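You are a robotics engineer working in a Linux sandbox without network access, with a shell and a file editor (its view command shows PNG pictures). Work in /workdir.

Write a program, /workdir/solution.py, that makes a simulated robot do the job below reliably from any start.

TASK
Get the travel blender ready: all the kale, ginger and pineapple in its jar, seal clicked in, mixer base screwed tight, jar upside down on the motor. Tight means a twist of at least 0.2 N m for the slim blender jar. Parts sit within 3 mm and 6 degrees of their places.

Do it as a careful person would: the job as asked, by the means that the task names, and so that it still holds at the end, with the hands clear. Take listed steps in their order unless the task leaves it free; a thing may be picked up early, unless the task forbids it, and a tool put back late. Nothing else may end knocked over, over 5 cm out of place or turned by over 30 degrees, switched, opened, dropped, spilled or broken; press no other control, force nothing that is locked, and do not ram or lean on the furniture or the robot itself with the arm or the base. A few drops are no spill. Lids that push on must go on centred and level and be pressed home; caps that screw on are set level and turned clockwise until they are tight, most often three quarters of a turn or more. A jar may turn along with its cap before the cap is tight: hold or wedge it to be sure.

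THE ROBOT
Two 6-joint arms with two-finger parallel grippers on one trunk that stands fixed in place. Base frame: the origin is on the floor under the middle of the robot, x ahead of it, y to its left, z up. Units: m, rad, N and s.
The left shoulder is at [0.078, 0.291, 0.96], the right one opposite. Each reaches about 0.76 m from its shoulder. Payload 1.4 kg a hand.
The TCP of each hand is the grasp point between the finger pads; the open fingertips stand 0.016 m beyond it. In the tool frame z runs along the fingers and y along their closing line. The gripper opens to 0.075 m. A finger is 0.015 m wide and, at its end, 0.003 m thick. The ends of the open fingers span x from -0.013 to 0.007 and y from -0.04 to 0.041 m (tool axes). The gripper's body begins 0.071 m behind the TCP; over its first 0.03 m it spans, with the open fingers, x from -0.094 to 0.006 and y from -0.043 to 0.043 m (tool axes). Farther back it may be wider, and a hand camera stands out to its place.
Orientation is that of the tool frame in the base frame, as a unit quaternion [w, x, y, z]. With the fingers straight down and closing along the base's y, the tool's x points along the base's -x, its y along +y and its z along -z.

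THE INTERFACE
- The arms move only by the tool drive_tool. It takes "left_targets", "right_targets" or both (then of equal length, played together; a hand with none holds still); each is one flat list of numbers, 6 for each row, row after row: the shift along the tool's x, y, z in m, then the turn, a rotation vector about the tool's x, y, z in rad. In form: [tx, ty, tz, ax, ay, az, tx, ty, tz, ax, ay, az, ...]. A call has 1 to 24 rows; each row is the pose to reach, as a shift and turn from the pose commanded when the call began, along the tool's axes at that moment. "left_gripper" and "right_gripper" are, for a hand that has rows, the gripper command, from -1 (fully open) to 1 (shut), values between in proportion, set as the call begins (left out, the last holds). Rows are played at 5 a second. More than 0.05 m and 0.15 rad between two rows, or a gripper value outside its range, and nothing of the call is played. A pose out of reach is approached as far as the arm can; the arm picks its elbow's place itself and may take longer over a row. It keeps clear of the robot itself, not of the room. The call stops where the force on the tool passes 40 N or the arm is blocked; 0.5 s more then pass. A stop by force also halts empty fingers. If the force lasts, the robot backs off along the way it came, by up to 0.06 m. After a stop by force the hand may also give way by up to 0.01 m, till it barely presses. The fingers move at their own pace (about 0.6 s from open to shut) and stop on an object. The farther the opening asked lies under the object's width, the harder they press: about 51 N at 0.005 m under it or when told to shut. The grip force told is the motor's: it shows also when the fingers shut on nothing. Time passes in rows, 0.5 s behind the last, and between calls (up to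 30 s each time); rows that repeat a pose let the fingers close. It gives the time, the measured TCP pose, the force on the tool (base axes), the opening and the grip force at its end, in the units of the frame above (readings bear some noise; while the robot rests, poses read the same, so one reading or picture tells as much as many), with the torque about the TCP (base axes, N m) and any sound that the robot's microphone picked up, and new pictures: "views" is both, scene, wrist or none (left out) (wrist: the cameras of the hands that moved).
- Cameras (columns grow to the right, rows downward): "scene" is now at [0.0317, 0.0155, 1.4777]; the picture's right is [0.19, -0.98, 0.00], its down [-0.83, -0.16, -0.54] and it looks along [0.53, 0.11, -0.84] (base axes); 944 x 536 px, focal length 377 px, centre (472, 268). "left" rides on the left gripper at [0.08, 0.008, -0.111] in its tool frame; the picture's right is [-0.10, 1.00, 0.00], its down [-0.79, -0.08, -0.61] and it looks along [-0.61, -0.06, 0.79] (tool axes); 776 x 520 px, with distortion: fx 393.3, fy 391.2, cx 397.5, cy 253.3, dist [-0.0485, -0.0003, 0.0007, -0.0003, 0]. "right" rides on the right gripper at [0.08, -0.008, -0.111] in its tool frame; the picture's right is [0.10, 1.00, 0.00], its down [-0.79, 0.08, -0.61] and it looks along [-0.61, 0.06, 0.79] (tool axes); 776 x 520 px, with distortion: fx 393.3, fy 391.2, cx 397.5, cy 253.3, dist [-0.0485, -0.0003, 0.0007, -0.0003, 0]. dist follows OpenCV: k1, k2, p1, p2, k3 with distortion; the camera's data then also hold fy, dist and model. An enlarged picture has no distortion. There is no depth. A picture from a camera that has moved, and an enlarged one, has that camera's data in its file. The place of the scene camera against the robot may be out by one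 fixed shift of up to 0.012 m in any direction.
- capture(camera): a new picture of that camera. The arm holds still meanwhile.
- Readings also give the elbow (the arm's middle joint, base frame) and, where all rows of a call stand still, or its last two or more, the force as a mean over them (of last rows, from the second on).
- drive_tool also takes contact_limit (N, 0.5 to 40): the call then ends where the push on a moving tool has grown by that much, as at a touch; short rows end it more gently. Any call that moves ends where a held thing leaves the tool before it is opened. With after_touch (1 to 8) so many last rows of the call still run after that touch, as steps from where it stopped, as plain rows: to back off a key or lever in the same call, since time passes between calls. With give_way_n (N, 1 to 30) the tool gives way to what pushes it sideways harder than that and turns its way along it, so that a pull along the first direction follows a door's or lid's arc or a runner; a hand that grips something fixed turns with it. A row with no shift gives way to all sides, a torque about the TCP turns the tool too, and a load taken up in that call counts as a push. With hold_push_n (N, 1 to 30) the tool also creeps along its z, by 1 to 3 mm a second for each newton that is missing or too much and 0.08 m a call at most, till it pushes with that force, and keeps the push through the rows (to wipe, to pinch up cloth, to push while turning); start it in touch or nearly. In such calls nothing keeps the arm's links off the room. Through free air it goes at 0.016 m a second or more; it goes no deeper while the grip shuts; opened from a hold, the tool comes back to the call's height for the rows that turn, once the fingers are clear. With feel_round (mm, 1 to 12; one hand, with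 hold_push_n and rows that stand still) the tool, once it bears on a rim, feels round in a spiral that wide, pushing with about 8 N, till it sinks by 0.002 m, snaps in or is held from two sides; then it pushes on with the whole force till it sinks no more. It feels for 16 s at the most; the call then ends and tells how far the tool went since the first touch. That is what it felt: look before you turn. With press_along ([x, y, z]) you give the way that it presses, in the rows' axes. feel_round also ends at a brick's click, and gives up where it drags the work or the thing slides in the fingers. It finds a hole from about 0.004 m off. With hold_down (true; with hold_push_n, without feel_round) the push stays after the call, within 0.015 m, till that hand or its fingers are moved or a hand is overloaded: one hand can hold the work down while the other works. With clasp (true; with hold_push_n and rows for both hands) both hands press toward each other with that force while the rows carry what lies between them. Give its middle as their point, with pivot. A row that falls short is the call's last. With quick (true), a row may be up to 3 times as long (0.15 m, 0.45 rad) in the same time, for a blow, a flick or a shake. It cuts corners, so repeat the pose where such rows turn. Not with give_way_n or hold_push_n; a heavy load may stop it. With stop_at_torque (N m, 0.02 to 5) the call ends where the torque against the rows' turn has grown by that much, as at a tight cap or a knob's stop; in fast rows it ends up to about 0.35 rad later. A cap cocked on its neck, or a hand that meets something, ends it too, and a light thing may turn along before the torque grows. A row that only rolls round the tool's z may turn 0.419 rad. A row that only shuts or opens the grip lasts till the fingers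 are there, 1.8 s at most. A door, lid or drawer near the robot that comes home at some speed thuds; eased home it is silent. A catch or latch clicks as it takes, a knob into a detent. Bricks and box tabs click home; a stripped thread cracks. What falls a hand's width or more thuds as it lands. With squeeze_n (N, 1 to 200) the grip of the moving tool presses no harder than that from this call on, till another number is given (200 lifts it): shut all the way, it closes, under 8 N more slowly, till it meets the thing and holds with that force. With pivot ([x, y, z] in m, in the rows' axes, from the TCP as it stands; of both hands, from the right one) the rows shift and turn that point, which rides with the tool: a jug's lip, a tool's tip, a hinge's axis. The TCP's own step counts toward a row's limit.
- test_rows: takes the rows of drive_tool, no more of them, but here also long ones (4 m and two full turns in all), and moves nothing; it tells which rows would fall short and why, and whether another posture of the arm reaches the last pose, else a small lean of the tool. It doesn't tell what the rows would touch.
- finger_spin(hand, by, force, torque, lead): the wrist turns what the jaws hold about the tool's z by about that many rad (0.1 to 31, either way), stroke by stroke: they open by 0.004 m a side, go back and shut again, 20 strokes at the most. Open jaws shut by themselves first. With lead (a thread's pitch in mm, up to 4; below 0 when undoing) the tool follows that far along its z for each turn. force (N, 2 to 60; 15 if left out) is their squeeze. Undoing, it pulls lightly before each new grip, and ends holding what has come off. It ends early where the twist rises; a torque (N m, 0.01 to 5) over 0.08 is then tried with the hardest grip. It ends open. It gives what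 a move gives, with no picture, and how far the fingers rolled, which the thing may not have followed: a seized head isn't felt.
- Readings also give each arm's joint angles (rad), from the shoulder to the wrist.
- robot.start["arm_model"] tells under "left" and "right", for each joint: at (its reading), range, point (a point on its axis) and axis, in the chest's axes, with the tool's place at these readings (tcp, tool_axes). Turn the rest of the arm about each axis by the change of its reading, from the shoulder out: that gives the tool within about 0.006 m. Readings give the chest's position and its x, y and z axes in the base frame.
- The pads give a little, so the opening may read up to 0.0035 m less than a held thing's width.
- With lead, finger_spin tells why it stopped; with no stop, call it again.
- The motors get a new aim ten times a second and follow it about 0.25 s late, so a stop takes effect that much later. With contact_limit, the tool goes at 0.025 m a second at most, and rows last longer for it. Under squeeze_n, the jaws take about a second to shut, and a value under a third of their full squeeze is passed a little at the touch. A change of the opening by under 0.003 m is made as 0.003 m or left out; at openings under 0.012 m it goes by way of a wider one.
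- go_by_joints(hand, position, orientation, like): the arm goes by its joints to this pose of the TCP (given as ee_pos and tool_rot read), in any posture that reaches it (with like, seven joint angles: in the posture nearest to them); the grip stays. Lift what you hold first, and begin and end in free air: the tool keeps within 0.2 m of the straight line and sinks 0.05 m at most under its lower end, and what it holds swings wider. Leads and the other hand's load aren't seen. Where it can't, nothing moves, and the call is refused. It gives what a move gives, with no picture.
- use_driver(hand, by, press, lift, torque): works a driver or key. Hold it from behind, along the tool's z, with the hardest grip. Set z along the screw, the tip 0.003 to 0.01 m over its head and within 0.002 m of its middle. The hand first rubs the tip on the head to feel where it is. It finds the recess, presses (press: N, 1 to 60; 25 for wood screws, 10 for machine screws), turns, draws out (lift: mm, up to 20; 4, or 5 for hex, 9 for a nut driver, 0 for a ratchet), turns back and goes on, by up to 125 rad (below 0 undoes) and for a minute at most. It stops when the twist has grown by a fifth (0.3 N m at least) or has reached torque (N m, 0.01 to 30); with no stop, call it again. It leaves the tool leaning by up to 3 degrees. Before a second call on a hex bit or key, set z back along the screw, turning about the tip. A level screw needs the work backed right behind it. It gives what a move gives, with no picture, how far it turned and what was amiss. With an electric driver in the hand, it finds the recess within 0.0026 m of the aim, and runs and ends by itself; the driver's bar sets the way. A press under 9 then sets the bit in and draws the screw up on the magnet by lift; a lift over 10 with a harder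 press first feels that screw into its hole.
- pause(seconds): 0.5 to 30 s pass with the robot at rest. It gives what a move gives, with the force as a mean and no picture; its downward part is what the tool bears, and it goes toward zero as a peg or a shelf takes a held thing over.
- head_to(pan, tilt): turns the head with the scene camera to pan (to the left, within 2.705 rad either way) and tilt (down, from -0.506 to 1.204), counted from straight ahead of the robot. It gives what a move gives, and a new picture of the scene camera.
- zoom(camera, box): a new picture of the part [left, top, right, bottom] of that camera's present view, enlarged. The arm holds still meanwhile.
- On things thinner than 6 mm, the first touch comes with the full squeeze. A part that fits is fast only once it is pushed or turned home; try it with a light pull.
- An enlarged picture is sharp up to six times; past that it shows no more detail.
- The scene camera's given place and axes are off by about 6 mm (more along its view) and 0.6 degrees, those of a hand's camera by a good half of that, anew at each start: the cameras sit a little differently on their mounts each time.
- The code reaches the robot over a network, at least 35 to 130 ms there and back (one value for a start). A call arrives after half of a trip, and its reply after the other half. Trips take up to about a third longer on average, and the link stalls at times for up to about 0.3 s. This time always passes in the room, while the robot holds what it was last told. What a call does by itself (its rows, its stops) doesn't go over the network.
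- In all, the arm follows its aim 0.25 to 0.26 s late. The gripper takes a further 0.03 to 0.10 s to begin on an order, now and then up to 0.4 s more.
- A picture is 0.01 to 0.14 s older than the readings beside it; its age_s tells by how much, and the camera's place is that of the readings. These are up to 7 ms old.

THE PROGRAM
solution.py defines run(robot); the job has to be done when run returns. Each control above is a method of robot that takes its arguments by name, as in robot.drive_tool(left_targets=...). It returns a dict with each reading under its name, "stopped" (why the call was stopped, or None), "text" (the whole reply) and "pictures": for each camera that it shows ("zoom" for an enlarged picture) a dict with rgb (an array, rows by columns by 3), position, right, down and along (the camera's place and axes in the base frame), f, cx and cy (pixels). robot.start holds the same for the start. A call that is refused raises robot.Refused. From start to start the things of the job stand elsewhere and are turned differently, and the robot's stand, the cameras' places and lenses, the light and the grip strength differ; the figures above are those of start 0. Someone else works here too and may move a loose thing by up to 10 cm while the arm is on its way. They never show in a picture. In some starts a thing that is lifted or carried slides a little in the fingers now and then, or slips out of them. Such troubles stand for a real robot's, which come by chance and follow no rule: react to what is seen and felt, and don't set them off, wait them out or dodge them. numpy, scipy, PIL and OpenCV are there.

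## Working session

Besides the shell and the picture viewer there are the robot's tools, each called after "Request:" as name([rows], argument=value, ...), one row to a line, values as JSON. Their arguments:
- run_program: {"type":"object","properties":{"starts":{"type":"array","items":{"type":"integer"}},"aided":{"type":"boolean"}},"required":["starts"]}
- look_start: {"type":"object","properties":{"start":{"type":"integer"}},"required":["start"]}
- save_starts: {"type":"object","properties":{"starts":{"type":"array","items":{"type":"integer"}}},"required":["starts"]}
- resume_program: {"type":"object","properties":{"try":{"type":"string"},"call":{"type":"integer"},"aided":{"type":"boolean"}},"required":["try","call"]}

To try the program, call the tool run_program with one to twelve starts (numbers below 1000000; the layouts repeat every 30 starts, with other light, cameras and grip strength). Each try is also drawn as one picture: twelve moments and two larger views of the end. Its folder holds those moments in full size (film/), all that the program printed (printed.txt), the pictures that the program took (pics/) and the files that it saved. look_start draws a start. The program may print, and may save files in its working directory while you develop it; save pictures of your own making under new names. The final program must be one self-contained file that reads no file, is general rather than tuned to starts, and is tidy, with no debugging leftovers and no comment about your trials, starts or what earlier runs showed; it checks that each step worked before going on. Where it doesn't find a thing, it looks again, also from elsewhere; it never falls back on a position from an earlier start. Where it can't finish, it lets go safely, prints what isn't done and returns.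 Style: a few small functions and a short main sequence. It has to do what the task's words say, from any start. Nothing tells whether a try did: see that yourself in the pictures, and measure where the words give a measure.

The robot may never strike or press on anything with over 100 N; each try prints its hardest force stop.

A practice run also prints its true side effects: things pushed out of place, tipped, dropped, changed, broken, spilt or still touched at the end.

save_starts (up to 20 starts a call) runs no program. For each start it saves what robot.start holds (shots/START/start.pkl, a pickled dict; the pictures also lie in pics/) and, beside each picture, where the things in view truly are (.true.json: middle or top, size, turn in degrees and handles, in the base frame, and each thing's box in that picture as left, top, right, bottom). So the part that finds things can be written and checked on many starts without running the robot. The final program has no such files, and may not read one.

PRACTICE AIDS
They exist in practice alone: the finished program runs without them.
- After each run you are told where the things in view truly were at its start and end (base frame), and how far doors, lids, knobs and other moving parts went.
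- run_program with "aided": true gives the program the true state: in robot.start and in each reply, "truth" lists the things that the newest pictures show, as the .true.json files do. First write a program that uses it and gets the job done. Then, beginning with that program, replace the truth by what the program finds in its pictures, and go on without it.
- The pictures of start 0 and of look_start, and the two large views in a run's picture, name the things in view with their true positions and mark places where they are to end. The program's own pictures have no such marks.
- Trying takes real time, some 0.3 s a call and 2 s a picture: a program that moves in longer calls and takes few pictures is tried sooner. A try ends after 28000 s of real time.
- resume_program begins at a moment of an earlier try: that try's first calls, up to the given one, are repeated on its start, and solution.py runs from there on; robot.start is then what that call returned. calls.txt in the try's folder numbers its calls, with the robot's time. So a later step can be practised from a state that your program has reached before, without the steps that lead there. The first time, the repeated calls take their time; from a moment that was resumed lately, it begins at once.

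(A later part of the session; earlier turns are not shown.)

View /workdir/pics/a.png

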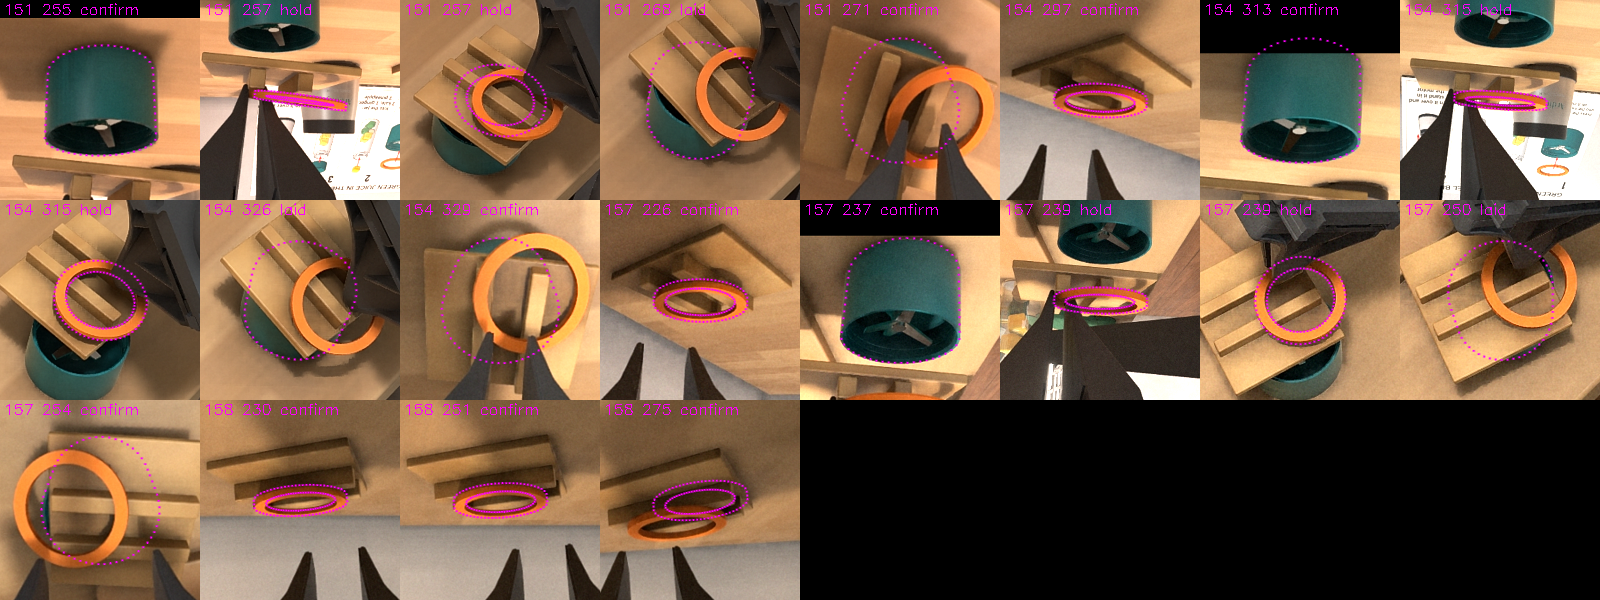

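```bash
cd /workdir/dev; wc -l p*.py; cat p6_motion.py
```

```text
  136 p1_geometry.py
   96 p2_views.py
   94 p3_outlines.py
  107 p4_room.py
  135 p5_calibration.py
  213 p6_motion.py
  210 p7_looking.py
  242 p8_handling.py
  326 p9_steps.py
 1559 total
# ---------------------------------------------------------------- moving without touching anything

# Spheres (x, y, z, radius) round a finger, from its pad outward, and round the hand and the links of the arm.
FINGER = np.array([[0.003, 0.002, 0.0135, 0.0025], [-0.003, 0.002, 0.0135, 0.0025], [-0.002, 0.003, 0.002, 0.007], [-0.001, 0.005, -0.013, 0.007],
                   [-0.013, 0.004, -0.013, 0.007], [-0.004, 0.008, -0.028, 0.01], [-0.022, 0.007, -0.028, 0.01], [-0.006, 0.014, -0.045, 0.013],
                   [-0.034, 0.012, -0.045, 0.013], [-0.006, 0.012, -0.063, 0.013], [-0.006, 0.032, -0.063, 0.013], [-0.035, 0.03, -0.063, 0.015],
                   [-0.056, 0.012, -0.061, 0.014], [-0.056, 0.03, -0.063, 0.014], [-0.078, 0.008, -0.065, 0.013], [-0.078, 0.028, -0.065, 0.013]])
PALM = np.array([[x, y, -0.082, 0.018] for x in (-0.01, -0.044, -0.078) for y in (-0.03, 0, 0.03)]
                + [[-0.078, 0, -0.1, 0.024], [-0.044, 0, -0.11, 0.037], [-0.044, 0, -0.14, 0.037], [0.01, 0, -0.121, 0.013],
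                   [0.035, 0, -0.121, 0.013], [0.06, 0, -0.121, 0.013], [0.086, 0, -0.119, 0.021]])
LINKS = (np.array([[0, 0, z, 0.05] for z in (0.1, 0.18, 0.264)]),
         np.array([[0, 0, z, 0.048] for z in (0.06, 0.12, 0.18, 0.252)]),
         np.array([[0, 0, 0.035, 0.042], [0, 0, 0.074, 0.045], [-0.04, 0, 0.074, 0.045], [-0.075, 0, 0.074, 0.043]]))
PLATFORM = box(np.eye(4), (-0.3, -0.43, 0.76), (0.162, 0.43, 0.875))
FOOD = {"kale": 3, "pineapple": 3, "ginger": 1}
SIZES = {"kale": (0.016, BITE), "ginger": (0.015, BITE), "pineapple": (0.016, BITE), "ring": (RING_R, RING_H), "rest": (0.052, REST),
         "base": (BASE_R, BASE_H), "jar": (JAR_R, JAR_H), "motor": (0.044, MOTOR_H), "blender": (JAR_R, BLENDER_H)}


class Thing:
    """Something to handle, with the pose of the middle of its foot: in the base frame or, while it is held, in the tool's."""

    def __init__(self, kind, T):
        self.kind, self.T, (self.radius, self.height) = kind, T, SIZES[kind]

    @property
    def at(self):
        return self.T[:3, 3]

    @property
    def middle(self):
        return apply(self.T, self.height / 2 * UP)

    @property
    def upright(self):
        return self.T[2, 2] > 0.9

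    @property
    def lies(self):
        return abs(self.T[2, 2]) < 0.9

    def box(self):
        return box(self.T, (-self.radius, -self.radius, 0), (self.radius, self.radius, self.height), self.radius)

    def spheres(self):
        r = min(self.height / 2, 0.012)
        points = lathe(*[(max(self.radius - r, 0), z) for z in np.linspace(r, self.height - r, int(self.height / 0.03) + 1)])[::8]
        return np.c_[apply(self.T, points), np.full(len(points), r)]


def steps_along(hand, path, pace):
    """Postures along a path of postures, so close together that each can be a row."""
    steps = []
    for a, b in zip(path, path[1:]):
        moves = chain(hand, np.linspace(a, b, 9))[-1]
        size = 8 * (norm(offset(moves[1:], moves[:-1]).reshape(-1, 2, 3)) / [0.13, 0.04]).max()
        steps += list(np.linspace(a, b, int(max(size, abs(b - a).max() / 0.18) / pace) + 2)[1:])
    return steps


class Rig:
    """The robot, with its calibration and what it knows of the things round it."""

    def __init__(self, robot):
        self.robot, self.state = robot, dict(robot.start)
        mounts = {hand: inv(chain(hand, self.q(hand))[-1]) @ camera_pose(robot.start["pictures"][hand]) for hand in SIDE}
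        self.calibration = Calibration(None, mounts)
        self.room, self.head, self.lens, self.wood, self.heard = None, None, None, {}, ""
        self.things, self.doubted, self.upset, self.held = [], [], set(), dict.fromkeys(SIDE)
        self.expected = {"motor": 1, "jar": 1, "base": 1, "ring": 1, **FOOD}

    def do(self, control, **arguments):
        try:
            reply = getattr(self.robot, control)(**arguments)
        except self.robot.Refused as refusal:
            raise Failed(f"{control} was refused: {refusal}") from refusal
        self.state.update(reply)
        self.heard += str(reply.get("heard", ""))
        return reply

    def all(self, *kinds):
        return [thing for thing in self.things if thing.kind in kinds]

    def the(self, *kinds):
        return self.all(*kinds)[0]

    def q(self, hand):
        return np.delete(self.state[hand + "_joint angles"], 2)

    def tool(self, hand):
        return self.calibration.links(hand, self.q(hand))[-1]

    def carried(self, hand):
        """The held thing as it lies in the base frame."""
        return Thing(self.held[hand].kind, self.tool(hand) @ self.held[hand].T)

    def opening(self, hand):
        return self.state[hand + "_opening"]

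    def holds(self, hand):
        return self.held[hand] is not None and self.opening(hand) > GRIPS[self.held[hand].kind].width / 2

    def spheres(self, hand, q, opening=None, ignore=()):
        """The centres and radii of the spheres round an arm and its load at the postures q."""
        finger = FINGER + [0, (self.opening(hand) if opening is None else opening) / 2, 0, 0]
        load = [self.held[hand].spheres()] if self.held[hand] not in (None, *ignore) else []
        parts = [*LINKS, np.concatenate([PALM, finger, finger * [1, -1, 1, 1], *load])]
        centres = [apply(T, part[:, :3]) for T, part in zip(self.calibration.links(hand, q), parts)]
        return np.concatenate(centres, -2), np.concatenate(parts)[:, 3]

    def gaps(self, hand, q, opening=None, ignore=(), other=None):
        """How far each sphere keeps from everything, with the other arm where it is or at `other`; and the radii."""
        points, radii = self.spheres(hand, q, opening, ignore)
        boxes = [self.room.table, self.room.board, PLATFORM, *self.room.boxes] + [t.box() for t in self.things if t not in ignore]
        others, sizes = self.spheres(OTHER[hand], self.q(OTHER[hand]) if other is None else other, None, ignore)
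        squares = norm(points)[..., None] ** 2 + norm(others)[..., None, :] ** 2 - 2 * points @ np.swapaxes(others, -1, -2)
        return np.min([box_distance(points, *b) for b in boxes] + [(np.sqrt(abs(squares)) - sizes).min(-1)], 0) - radii, radii

    def clearance(self, hand, q):
        return self.gaps(hand, q)[0].min(-1)

    def ease(self, hand, poses):
        """How far the joints keep from their limits at all the poses in each column: 1 at best, below 0 out of reach."""
        return np.minimum(self.calibration.joints(hand, np.array(poses))[1].min(0) / 0.2, 1)

    def comfort(self, hand, poses, opening=None, ignore=(), other=PARK, limit=1.0):
        """Like `ease`, but also counts the room round the arm. Only some hundred of the likeliest columns are rated."""
        score = np.minimum(self.ease(hand, poses), limit)
        tried = np.argsort(-score - RANDOM.uniform(0, 0.5 * np.clip(score.max(), 0, 1), len(score)))[:250]
        rated, other = np.full(len(score), -99.0), np.broadcast_to(other, (len(score), 6))[tried]
        for stage in poses:
            gaps, radii = self.gaps(hand, self.calibration.joints(hand, stage[tried])[0], opening, ignore, other)
            score[tried] = np.minimum(score[tried], (gaps / np.minimum(0.7 * radii, 0.02)).min(-1))
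        rated[tried] = score[tried]
        return rated

    def route(self, hand, goal):
        """A short, free path of postures to the goal."""
        start = self.q(hand)
        needed = np.minimum(self.clearance(hand, np.array([start, goal])), 0.018) - 0.003

        def is_free(a, b):
            q = np.linspace(a, b, int(abs(b - a).max() / 0.025) + 2)
            rising = [least + 0.04 * norm(q - end) for least, end in zip(needed, (start, goal))]
            return all(self.clearance(hand, q) > np.minimum(0.015, np.minimum(*rising)))

        if is_free(start, goal):
            return [goal]
        swerve = RANDOM.normal(size=(400, 6)) * RANDOM.uniform(0.05, 0.6, (400, 1)) * [1, 1, 1, 0.2, 0.2, 0.2]
        swerve[:, 3] -= swerve[:, 1] + swerve[:, 2]
        stops = np.clip(start + RANDOM.uniform(-0.2, 1.2, (400, 1)).clip(0, 1) * (goal - start) + swerve, LOW, HIGH)
        stops = stops[self.clearance(hand, stops) > 0.02]
        firsts, lasts = [], []
        for stop in sorted(stops, key=lambda q: norm(q - start) + norm(q - goal))[:120]:
            first, last = is_free(start, stop), is_free(stop, goal)
            firsts, lasts = firsts + [stop] * first, lasts + [stop] * last
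            pairs = [(stop, b) for b in lasts[-6:] if first] + [(a, stop) for a in firsts[-6:] if last]
            for a, b in sorted(pairs, key=lambda pair: norm(pair[0] - pair[1])):
                if is_free(a, b):
                    return [a, goal] if a is b else [a, b, goal]
        raise Failed(f"there is no free way for the {hand} arm")

    def rows(self, hand, poses, opening=None, **options):
        """One call of drive_tool, with the poses given in the tool's own frame."""
        options[hand + "_targets"] = np.c_[poses[:, :3, 3], rotvec(poses[:, :3, :3])].ravel().tolist()
        if opening is not None:
            options[hand + "_gripper"] = float(np.clip(1 - 2 * opening / FULL_OPENING, -1, 1))
        reply = self.do("drive_tool", **options)
        if "left the tool" in str(reply["stopped"]):
            self.held[hand] = None
            raise Failed(f"the {hand} hand lost its hold")
        return reply

    def follow(self, hand, path, pace=1.0, **options):
        """Drives through the postures; fails where the arm is stopped."""
        while len(path):
            steps = steps_along(hand, [self.q(hand), *path], pace)
            reply = self.rows(hand, inv(chain(hand, self.q(hand))[-1]) @ chain(hand, np.array(steps[:24]))[-1], **options)
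            if reply["stopped"]:
                raise Failed(f"the {hand} arm was stopped: {reply['stopped']}")
            path, pace = steps[24:], 1.1

    def travel(self, hand, goal, opening=None):
        """Moves on a free path to a posture or a pose of the tool."""
        if opening is not None and abs(opening - self.opening(hand)) > 0.003:
            self.grip(hand, opening)
        self.follow(hand, self.route(hand, goal if goal.ndim == 1 else self.calibration.joints(hand, goal)[0]))

    def line(self, hand, A, B):
        """The postures on the straight way from A to B."""
        q, margin = self.calibration.joints(hand, between(A, B, int((norm(offset(B, A).reshape(2, 3)) / [0.1, 0.02]).max()) + 1))
        if margin.min() < -0.03:
            raise Failed(f"the {hand} arm cannot reach")
        return q

    def move(self, hand, T, pace=1.0, within=None, **options):
        """Moves the tool straight to T and, if asked, corrects until it is within so many metres of it."""
        self.follow(hand, self.line(hand, self.tool(hand), T), pace, **options)
        for _ in range(3):
            if within and norm(offset(T, self.tool(hand)) * [0.1, 0.1, 0.1, 1, 1, 1]) > within:
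                self.follow(hand, self.line(hand, self.tool(hand), T))

    def press(self, hand, force):
        """Lowers the tool till it bears down with that force and sinks no more."""
        for _ in range(5):
            before = self.tool(hand)
            self.rows(hand, np.tile(np.eye(4), (12, 1, 1)), hold_push_n=force, press_along=(-before[2, :3]).tolist())
            if before[2, 3] - self.tool(hand)[2, 3] < 0.005:
                break

    def grip(self, hand, opening, force=200):
        self.rows(hand, np.eye(4)[None], opening, squeeze_n=force)
        return self.opening(hand)
```

```bash
cd /workdir/dev; cat p8_handling.py
```

```text
# ---------------------------------------------------------------- taking, setting down and handing over

BACK, LIFT = shift(z=-0.06), shift(z=0.04)
ANY_TURN, WORK_AREA = (-np.pi, np.pi), ((0.2, 0.55), (-0.35, 0.35))
Grip = namedtuple("Grip", "slants heights rolls depth opening squeeze width")
GRIPS = {"ring": Grip((0.1, 1.1), (0, 0), (-0.4, 0.4), 0.0165, 0.019, 12, 0.005),
         "base": Grip((0, 1.0), (0.02, 0.022), (0, 0), 0.006, FULL_OPENING, 30, 0.059),
         "jar": Grip((0.7, 1.6), (0.06, 0.12), (0, 0), 0.006, FULL_OPENING, 40, 0.059),
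         "blender": Grip((0.7, 1.6), (0.075, 0.12), (0, 0), 0.006, FULL_OPENING, 45, 0.059),
         **dict.fromkeys(FOOD, Grip((0, 1.0), (0.0115, 0.015), (-1.8, 1.8), 0.009, 0.044, 4.5, 0.022))}


def choose(rate, *ranges):
    """Tries values within the ranges at random, then round the best ones. Gives what `rate` tells of the best: its score comes first."""
    low, high = np.transpose(ranges)
    tries = RANDOM.uniform(low, high, (2000 * len(ranges), len(ranges)))
    for spread in (0.07, 0.03, 0.012, 0.005, 0):
        results = rate(*tries.T)
        order = np.argsort(-results[0])
        if results[0].max() > 0.9 or results[0].max() < -60 * spread:
            break
        tries = np.r_[tries[order[:8]], tries[order[:8].repeat(24)] + spread * (high - low) * RANDOM.normal(size=(192, len(ranges)))].clip(low, high)
    return [result[order[0]] for result in results]


def either_hand(rate, *ranges):
    """Like `choose`, for the hand that does it best, which is given right after the score."""
    (score, *results), hand = max(((choose(partial(rate, hand), *ranges), hand) for hand in SIDE), key=lambda found: found[0][0])
    return score, hand, *results


def insist(choice, what):
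    if choice[0] <= 0:
        raise Failed(f"there is no room to {what}")
    return choice[1:]


def ways_to_hold(thing):
    grip = GRIPS[thing.kind]
    return (ANY_TURN, grip.slants, grip.heights, grip.rolls) if thing.upright else (ANY_TURN, (0, np.pi), grip.heights, (-1, 1))


def hold(kind, heading, slant, height, roll):
    """Poses of the tool round a thing, in its own frame, and how well each is liked (below 0: the palm would touch it)."""
    T = pose(aim(heading, slant, roll if kind in FOOD else np.pi * (roll > 0.5)), vector(0, 0, height)) @ shift(z=-GRIPS[kind].depth)
    liking = 1 - 0.15 * (slant - GRIPS[kind].slants[0]) * (kind != "jar") - 0.6 * abs(T[:, 2, 1])
    if kind == "pineapple":
        liking -= 0.5 * np.sin(2 * bearing(T[:, :3, 1])) ** 2
    if kind == "ring":
        wall = spin(heading + roll + np.sign(roll) * np.pi / 2)[:, :3, 0] * (RING_R + RING_HOLE) / 2
        T, liking = shift(*wall.T) @ shift(z=0.005 * np.sin(slant)) @ T, liking - abs(roll)
    room = box_distance(apply(T, PALM[:, :3]), *Thing(kind, np.eye(4)).box()) - PALM[:, 3]
    return T, liking.clip(0.1) * np.sign(room.min(-1) - 0.004)


def reach(rig, hand, thing, liking, *places):
    """How well the hand can come to the grasps and lift the thing there, and can see a small thing before it takes it."""
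    stages = [stage for G in places for stage in (G, G @ BACK, LIFT @ G)]
    if thing.height < 0.03:
        liking = liking * np.where(in_sight(rig, (stages[1] @ rig.calibration.mounts[hand])[:, :3, 3], thing.at), 1, 0.2)
    return rig.comfort(hand, stages, GRIPS[thing.kind].opening, [thing], limit=np.sign(liking)) * abs(liking)


def best_grasp(rig, hand, thing):
    def rate(*way):
        H, liking = hold(thing.kind, *way)
        return reach(rig, hand, thing, liking, thing.T @ H), thing.T @ H

    return choose(rate, *ways_to_hold(thing))


def touch_down(rig, hand, G):
    """Sets a grasp of the ring to the right height by feeling for the table, the rest's rails or the plate under these."""
    rig.move(hand, shift(z=0.003) @ G, 0.4, within=0.001)
    rig.press(hand, 4)
    sank = G[2, 3] - rig.tool(hand)[2, 3]
    print("sank", (rig.tool(hand)[:3, 3] - G[:3, 3]) * 1000)
    return shift(z=0.001 - sank + RAIL * (sank > 0.007)) @ G


def close_on(rig, hand, thing, G):
    """Goes the last of the way to the grasp G and shuts the fingers on the thing; gives its pose in the tool's frame."""
    grip = GRIPS[thing.kind]
    rig.move(hand, G @ shift(z=-0.006), 0.6, within=0.002)
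    if thing.kind == "ring":
        G = touch_down(rig, hand, G)
    rig.move(hand, G, 0.4, within=0.001)
    grasped = inv(rig.tool(hand)) @ thing.T
    if abs(rig.grip(hand, 0, grip.squeeze) - grip.width) > min(0.007, grip.width / 2):
        rig.grip(hand, grip.opening)
        rig.move(hand, G @ BACK, 0.6)
        raise Failed(f"the fingers did not close on the {thing.kind}")
    grasped[1, 3] = (inv(G) @ thing.T)[1, 3]
    return grasped


def grasp(rig, hand, thing, G):
    """Goes to a standing thing, looks at it once more and takes hold of it."""
    park(rig, OTHER[hand])
    rig.travel(hand, G @ BACK, GRIPS[thing.kind].opening)
    G = confirm(rig, hand, thing) @ G
    rig.upset.add(thing.kind)
    rig.held[hand], thing.T = thing, close_on(rig, hand, thing, G)
    rig.things.remove(thing)


def take(rig, hand, thing, G):
    grasp(rig, hand, thing, G)
    rig.move(hand, LIFT @ rig.tool(hand), 0.6)


def let_go(rig, hand, way=BACK):
    """Opens the fingers and draws them back."""
    thing, rig.held[hand] = rig.held[hand], None
    rig.grip(hand, GRIPS[thing.kind].opening)
    rig.move(hand, rig.tool(hand) @ way, 0.6)


def leave(rig, hand):
    """Lets go of a thing that stands on the table."""
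    rig.things.append(rig.carried(hand))
    if rig.carried(hand).upright:
        rig.upset.discard(rig.held[hand].kind)
    let_go(rig, hand)


def set_down(rig, hand, G):
    rig.travel(hand, LIFT @ G)
    rig.press(hand, 4)
    print("set down", (rig.tool(hand)[:3, 3] - G[:3, 3]) * 1000)
    leave(rig, hand)


def footing(rig, thing, x, y):
    """The places on the table or the board, and how well the thing can stand at each: level, with room round it, in reach of both hands."""
    spots = rig.room.surface(vector(x, y, 0))
    room = np.min([box_distance(spots, *b) for b in rig.room.boxes + [t.box() for t in rig.things if t is not thing]], 0)
    far = norm(vector(x - 0.06, abs(y) + 0.3, 0))
    return spots, np.min([(rig.room.flat_round(spots) - 0.033) / 0.008, (room - 0.04) / 0.05, 0.75 + room, (0.66 - far) / 0.03], 0)


def relocate(rig, thing, spot):
    """Moves a thing to another place on the table."""
    def rate(hand, turn, *way):
        H, liking = hold(thing.kind, *way)
        here, there = thing.T @ H, shift(*spot) @ spin(turn) @ H
        return reach(rig, hand, thing, liking, here, there), here, there

    hand, here, there = insist(either_hand(rate, ANY_TURN, *ways_to_hold(thing)), f"move the {thing.kind}")
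    take(rig, hand, thing, here)
    set_down(rig, hand, there)


def put_down(rig, hand):
    """Stands a held thing on a free place, upright if that can be done."""
    def rate(way_up, x, y, turn):
        spots, limit = footing(rig, thing, x, y)
        G = shift(*spots.T) @ spin(turn) @ way_up @ inv(thing.T)
        return rig.comfort(hand, [G, G @ BACK, LIFT @ G], GRIPS[thing.kind].opening, [thing], limit=limit), G

    thing, foot = rig.held[hand], rig.carried(hand).at
    if rig.carried(hand).upright and abs(foot - rig.room.surface(foot))[2] < 0.006:
        return leave(rig, hand)
    if thing.kind in ("base", "blender"):
        check_hold(rig, hand)
    choice = choose(partial(rate, np.eye(4)), *WORK_AREA, ANY_TURN)
    if choice[0] <= 0 and thing.kind != "jar":
        choice = choose(partial(rate, upside_down(thing.height)), *WORK_AREA, ANY_TURN)
    set_down(rig, hand, *insist(choice, f"put the {thing.kind} down"))


def draw_back(rig, hand):
    """Takes an empty hand out of whatever it is near, and parks it."""
    if rig.state[hand + "_finger_force"] > 2:
        rig.grip(hand, rig.opening(hand) + 0.016)
    back = rig.tool(hand) @ shift(z=-0.04)
    if rig.clearance(hand, rig.q(hand)) < 0.01 and rig.ease(hand, [back]) > 0:
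        rig.move(hand, back, 0.6)
    park(rig, hand)


def free_hands(rig):
    """Parks the empty hands and puts down what is still held."""
    rig.do("pause", seconds=1)
    for hand in SIDE:
        if not rig.holds(hand):
            rig.held[hand] = None
            draw_back(rig, hand)
    for hand in SIDE:
        if rig.held[hand]:
            put_down(rig, hand)


def offer(rig, giver, new_hold):
    """Holds a thing out, low over the table, for the other hand. Gives that hand's hold, turned about the thing's axis to suit."""
    taker, thing = OTHER[giver], rig.held[giver]

    def rate(x, y, z, heading, slant, roll, turn):
        takes = pose(aim(-SIDE[taker] * heading, slant, roll), vector(x, y, z))
        gives = takes @ inv(thing.T @ spin(turn) @ new_hold)
        comfort = rig.comfort(giver, [gives, gives @ BACK], FULL_OPENING, limit=rig.ease(taker, [takes, takes @ BACK]))
        comfort = rig.comfort(taker, [takes, takes @ BACK], FULL_OPENING, [thing], rig.calibration.joints(giver, gives)[0], comfort)
        parallel = abs(np.sum(takes[:, :3, 1] * gives[:, :3, 1], 1))
        return comfort * (1.84 - z - 0.3 * (parallel if thing.kind == "base" else 1 - parallel)), gives, spin(turn) @ new_hold

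    choice = choose(rate, (0.3, 0.48), (-0.12, 0.12), (0.84, 1.05), (0.3, 2.0), (0.2, 1.8), (-1.7, 1.7), ANY_TURN)
    gives, turned_hold = insist(choice, f"hand the {thing.kind} over")
    rig.travel(giver, gives)
    return turned_hold


def hand_over(rig, giver, new_hold):
    """The other hand takes the held thing, with a hold given in the thing's frame."""
    taker = OTHER[giver]
    for _ in range(3):
        new_hold = offer(rig, giver, new_hold)
        if check_hold(rig, giver) < 0.012:
            break
    rig.travel(taker, rig.carried(giver).T @ new_hold @ BACK, FULL_OPENING)
    check_hold(rig, giver, taker)
    offered = rig.carried(giver)
    rig.move(taker, offered.T @ new_hold @ BACK, 0.6)
    rig.held[taker] = Thing(offered.kind, close_on(rig, taker, offered, offered.T @ new_hold))
    let_go(rig, giver)
    park(rig, giver)


def fetch(rig, hand, thing, new_hold):
    """Gets a thing into the hand with that hold: directly if it can, else by way of the other hand."""
    def rate(turn):
        G = thing.T @ spin(turn) @ new_hold
        return reach(rig, hand, thing, np.ones(len(G)), G), G

    score, G = choose(rate, ANY_TURN)
    if score > 0.3:
        return take(rig, hand, thing, G)
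    if best_grasp(rig, OTHER[hand], thing)[0] < 0.3:
        take(rig, hand, thing, *insist(best_grasp(rig, hand, thing), f"take the {thing.kind}"))
        put_down(rig, hand)
        thing = rig.the(thing.kind)
    take(rig, OTHER[hand], thing, *insist(best_grasp(rig, OTHER[hand], thing), f"take the {thing.kind}"))
    hand_over(rig, OTHER[hand], new_hold)
```

```bash
cd /workdir/dev; cat p7_looking.py
```

```text
# ---------------------------------------------------------------- looking

# The scores at which a thing counts as found anywhere, and as seen again at its place.
SURE = {"kale": 0.68, "ginger": 0.55, "pineapple": 0.68, "ring": 0.45, "base": 0.35, "jar": 0.23, "blender": 0.3, "motor": 0.5}
LIKELY = {"kale": 0.54, "ginger": 0.44, "pineapple": 0.54, "ring": 0.36, "base": 0.28, "jar": 0.11, "blender": 0.17, "motor": 0.2}
OUTLOOKS = np.array([[0.04, 0.1, 1.72, 1.32, 0.96, 0.04], [0.39, 0.09, 1.53, 1.22, 1.44, -0.93], [0.51, -0.42, 2.21, 0.79, 1.71, -0.6],
                     [0.83, -0.07, 2.25, 0.39, 2.07, -1.36], [1.1, 0.75, 1.19, 1.28, 2.3, -1.55], [0.88, 0.39, 1.19, 1.3, 1.74, 1.52],
                     [0.27, 0.44, 1.49, 1.06, 1.15, 1.03], [0.27, -0.24, 2.38, 0.39, 0.98, 1.68]])


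def overview(rig):
    """A sharp picture of the whole table from the head."""
    wide = rig.lens = rig.do("capture", camera="scene")["pictures"]["scene"]
    size = 0.9 * wide["f"] * np.divide(wide["rgb"].shape[1::-1], wide["rgb"].shape[1])
    corners = [np.array([wide["cx"] - 0.75 * wide["f"], wide["cy"]]) + (size - 4) * (i, j) for i in (0, 1) for j in (-1, 0)]
    tiles = [rig.do("zoom", camera="scene", box=np.int32([*c, *(c + size)]).tolist())["pictures"]["zoom"] for c in corners]
    return View(stitch([wide] + tiles), rig.calibration.head())


def close_up(rig, thing):
    """An enlarged picture of a thing from the head."""
    x, y, z = apply(inv(rig.head.T), thing.middle)
    lens = rig.lens
    size = np.array(lens["rgb"].shape[1::-1])
    half = size / size[1] * lens["f"] * 0.14 / z
    middle = np.clip(lens["f"] * np.array([x, y]) / z + (lens["cx"], lens["cy"]), half, size - half)
    picture = rig.do("zoom", camera="scene", box=np.int32([*(middle - half), *(middle + half)]).tolist())["pictures"]["zoom"]
    return View(picture, rig.head.T, rig.head.wood)


def look(rig, hand):
    """A picture of the hand's camera, placed by the table's grain where enough of that shows."""
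    picture, q = rig.do("capture", camera=hand)["pictures"][hand], rig.q(hand)
    view = View(picture, rig.calibration.camera(hand, q), rig.wood[hand])
    match = rig.calibration.add(hand, q, view, rig.head, rig.room)
    if match:
        view.T, rig.wood[hand] = rig.calibration.matched_camera(hand, *match), view.wood
    return view


def calibrate(rig):
    """Parks the arms, maps the table with the head camera and has both hands look at it from many sides."""
    for hand in SIDE:
        rig.follow(hand, [PARK], opening=FULL_OPENING)
    rig.calibration.nominal_head = camera_pose(rig.do("head_to", pan=0.0, tilt=1.0)["pictures"]["scene"])
    rig.head = overview(rig)
    rig.room, rig.wood = Room(rig.head), dict.fromkeys(SIDE, rig.head.wood)
    for hand in SIDE:
        views = []
        for q in OUTLOOKS[rig.clearance(hand, OUTLOOKS) > 0.03]:
            rig.travel(hand, q)
            views.append(look(rig, hand))
        if len(rig.calibration.matches[hand]) < 4:
            raise Failed(f"the {hand} camera could not be matched to the table")
        rig.calibration.fingertips[hand] = find_fingertips(views, rig.calibration.mounts[hand])
        rig.travel(hand, PARK)
    rig.calibration.adjust()
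    rig.calibration.fix_head()
    rig.head.T = rig.calibration.head()
    rig.room = Room(rig.head)


def park(rig, *hands):
    for hand in sorted(hands or SIDE, key=lambda hand: -rig.tool(hand)[2, 3]):
        if abs(rig.q(hand) - PARK).max() > 0.1:
            rig.travel(hand, PARK)


def in_sight(rig, eyes, spots):
    """Whether no tall thing stands between each spot and the eye."""
    rays = spots + 0.012 * UP + np.linspace(0, 0.24, 17)[:, None, None] * unit(eyes - spots)
    return np.all([rays[0, :, 2] > 0] + [box_distance(rays, *t.box()).min(0) > 0.008 for t in rig.things if t.height > 0.03], 0)


def in_view(rig, view, thing):
    """Whether a picture that was just taken shows nearly all of a thing."""
    points, eye = thing.spheres()[:, :3], view.T[:3, 3]
    rays = np.linspace(points, eye + 0.04 * unit(points - eye), 80)
    gaps = [box_distance(rays, *t.box()) for t in rig.things if t is not thing and t.height > 0.02]
    for centres, radii in (rig.spheres(hand, rig.q(hand)) for hand in SIDE):
        gaps.append((norm(rays[:, :, None] - centres) - radii).min(-1))
    framed = abs(view.project(points) / view.rgb.shape[1::-1] - 0.5).max(1) < 0.46
    return np.mean(framed & (np.min(gaps, (0, 1)) > 0)) > 0.85


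def viewpoints(rig):
    """Yields a picture from the head, then pictures from the hands: first those that show the most of what was hidden."""
    park(rig)
    rig.head = overview(rig)
    yield rig.head
    spots = rig.room.spots(0.012)
    spots = spots[~in_sight(rig, rig.head.T[:3, 3], spots)]
    shown = {}
    for hand in SIDE:
        for q in OUTLOOKS[rig.clearance(hand, OUTLOOKS) > 0.03]:
            T = rig.calibration.camera(hand, q)
            x, y, z = apply(inv(T), spots).T
            shown[hand, tuple(q)] = (abs(x) < 0.85 * z) & (abs(y + 0.33 * z) < 0.25 * z) & in_sight(rig, T[:3, 3], spots)
    while shown:
        hand, q = max(shown, key=lambda key: shown[key].sum())
        seen = shown.pop((hand, q))
        shown = {key: mask & ~seen for key, mask in shown.items()}
        rig.travel(hand, np.array(q))
        view = look(rig, hand)
        rig.travel(hand, PARK)
        yield view


def measure(views, thing):
    """Whether the views show a resting thing near its supposed place, and its pose by them."""
    shape = JAR_BEFORE_WALL if thing.kind == "jar" else SHAPES[thing.kind]
    score, T = fit(views, shape, thing.T, [0, 0, 0.15 * (thing.kind in FOOD or thing.lies), 0.003, 0.003, 0])
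    return score > LIKELY[thing.kind], T


def shows_ring(view, base):
    """Whether the ring's colour shows in the mouth of the base."""
    mouth = lathe(*[(r, BASE_H) for r in np.linspace(0.004, BASE_R, 8)])
    return view.sample("orange", apply(base.T, mouth)[None]).mean() > 0.05


def is_vacant(rig, thing):
    """Whether no known thing stands in the thing's place. The pale ginger is easily mistaken for the shadow beside something."""
    return all(norm((other.middle - thing.middle)[:2]) - other.radius - thing.radius > (0.008 if thing.kind == "ginger" and other.height > 0.03 else -0.012)
               for other in rig.things + rig.doubted if other.kind != "rest" or thing.kind == "ginger")


def postures(rig, kind):
    """The ways in which a thing may rest, as ranges of turns and a pose. What was lost or is missed may have fallen over."""
    radius, height = SIZES[kind]
    yield (0, np.pi / 2) if kind in FOOD else None, np.eye(4)
    if kind in rig.upset & {"blender"}:
        yield None, upside_down(height)
    if kind in rig.upset & {"blender", "jar", "base"}:
        for yaw in np.arange(16) * np.pi / 8:
            yield (yaw, yaw + np.pi / 8), pose(rot([0, np.pi / 2, 0]), [-height / 2, 0, radius])


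def candidates(rig, view, kind, count, spots):
    """Things of a kind that the view seems to show at the spots, the likeliest first."""
    found = []
    for way in postures(rig, kind):
        for score, T in search(view, kind, spots, count, *way):
            thing = Thing(kind, T)
            doubt = 1.15 if thing.lies or kind in FOOD and view is not rig.head else 1
            found.append((score / doubt / (1.5 if kind == "jar" and not in_view(rig, view, thing) else 1), thing))
    return [thing for score, thing in sorted(found, key=lambda f: -f[0]) if score > SURE[kind]]


def sight(rig, view, kind, count, spots):
    """Adds what the view shows of a kind at the spots to the known things, till there are so many."""
    if kind in FOOD:
        spots = spots[in_sight(rig, view.T[:3, 3], spots)]
    if kind == "ring":
        spots = spots + REST * UP * np.all([spots[:, 2] > 0] + [norm(spots - rest.at) < 0.025 for rest in rig.all("rest")], 0)[:, None]
    for thing in candidates(rig, view, kind, count + 2 * (kind in FOOD), spots):
        if len(rig.all(kind)) < count and is_vacant(rig, thing):
            if view is rig.head or not in_view(rig, rig.head, thing) or measure([rig.head], thing)[0]:
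                if kind == "base" and "snap" in rig.heard and not shows_ring(view, thing):
                    thing.T = thing.T @ upside_down(BASE_H)
                rig.things.append(thing)
                rig.things += [Thing("rest", shift(*rig.room.surface(thing.at)))] * (kind == "ring" and not rig.all("rest"))


def survey(rig):
    """Finds anew all that should be on the table."""
    rig.things = rig.all("rest")
    for view in viewpoints(rig):
        for kind, count in rig.expected.items():
            if len(rig.all(kind)) < count:
                sight(rig, view, kind, count, rig.room.surface(rig.room.spots()))
        missing = [kind for kind, count in rig.expected.items() if len(rig.all(kind)) < count]
        if not missing:
            return
    rig.doubted = []
    rig.upset.update(missing)
    raise Failed(f"the {missing[0]} was not found")


def check_neighbours(rig, views, thing):
    for other in rig.all(*SURE):
        if other is not thing and norm(other.at - thing.at) < 0.2:
            scores = [contrast(view, SHAPES[other.kind], other.T, other.T[None], 0.003)[0] for view in views if in_view(rig, view, other)]
            if scores and max(scores) < 0.35 * SURE[other.kind]:
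                raise Failed(f"the {other.kind} has been moved")


def confirm(rig, hand, thing):
    """Measures a resting thing again from close by and gives the correction; fails if it or a neighbour has been moved."""
    views, before = [look(rig, hand), close_up(rig, thing)], thing.middle
    check_neighbours(rig, views, thing)
    seen, T = measure(views[:1 + (thing.height > 0.1)], thing)
    if not seen:
        rig.doubted += [thing] * (thing.kind in FOOD)
        raise Failed(f"the {thing.kind} is not where it was seen")
    thing.T = T
    return shift(*(thing.middle - before))


def check_hold(rig, hand, *helpers):
    """Looks how a held thing lies in the fingers, in which it may have slid or swung; gives how far it has."""
    views = [look(rig, eye) for eye in (hand, *helpers)] + [close_up(rig, rig.carried(hand))]
    thing, tool = rig.carried(hand), rig.tool(hand)
    shape, play = SHAPES[thing.kind], 0.1 if thing.kind == "ring" else 0.02
    poses = [thing.T] + [fit(views, shape, thing.T, [play, 0.08 * k, play, 0.003 * k, 0.002, 0.003 * k], tool)[1] for k in (1, 3, 7)]
    scores = np.array([max(contrast(view, shape[:1], T, T[None], 0.001)[0] for view in views) for T in poses])
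    print("hold", thing.kind, scores.round(2))
    T = poses[np.argmax(scores.clip(0.3) - [0, 0.04, 0.1, 0.15])]
    rig.held[hand].T = inv(tool) @ T
    return norm(apply(T - thing.T, [0 * UP, thing.height * UP])).max()
```

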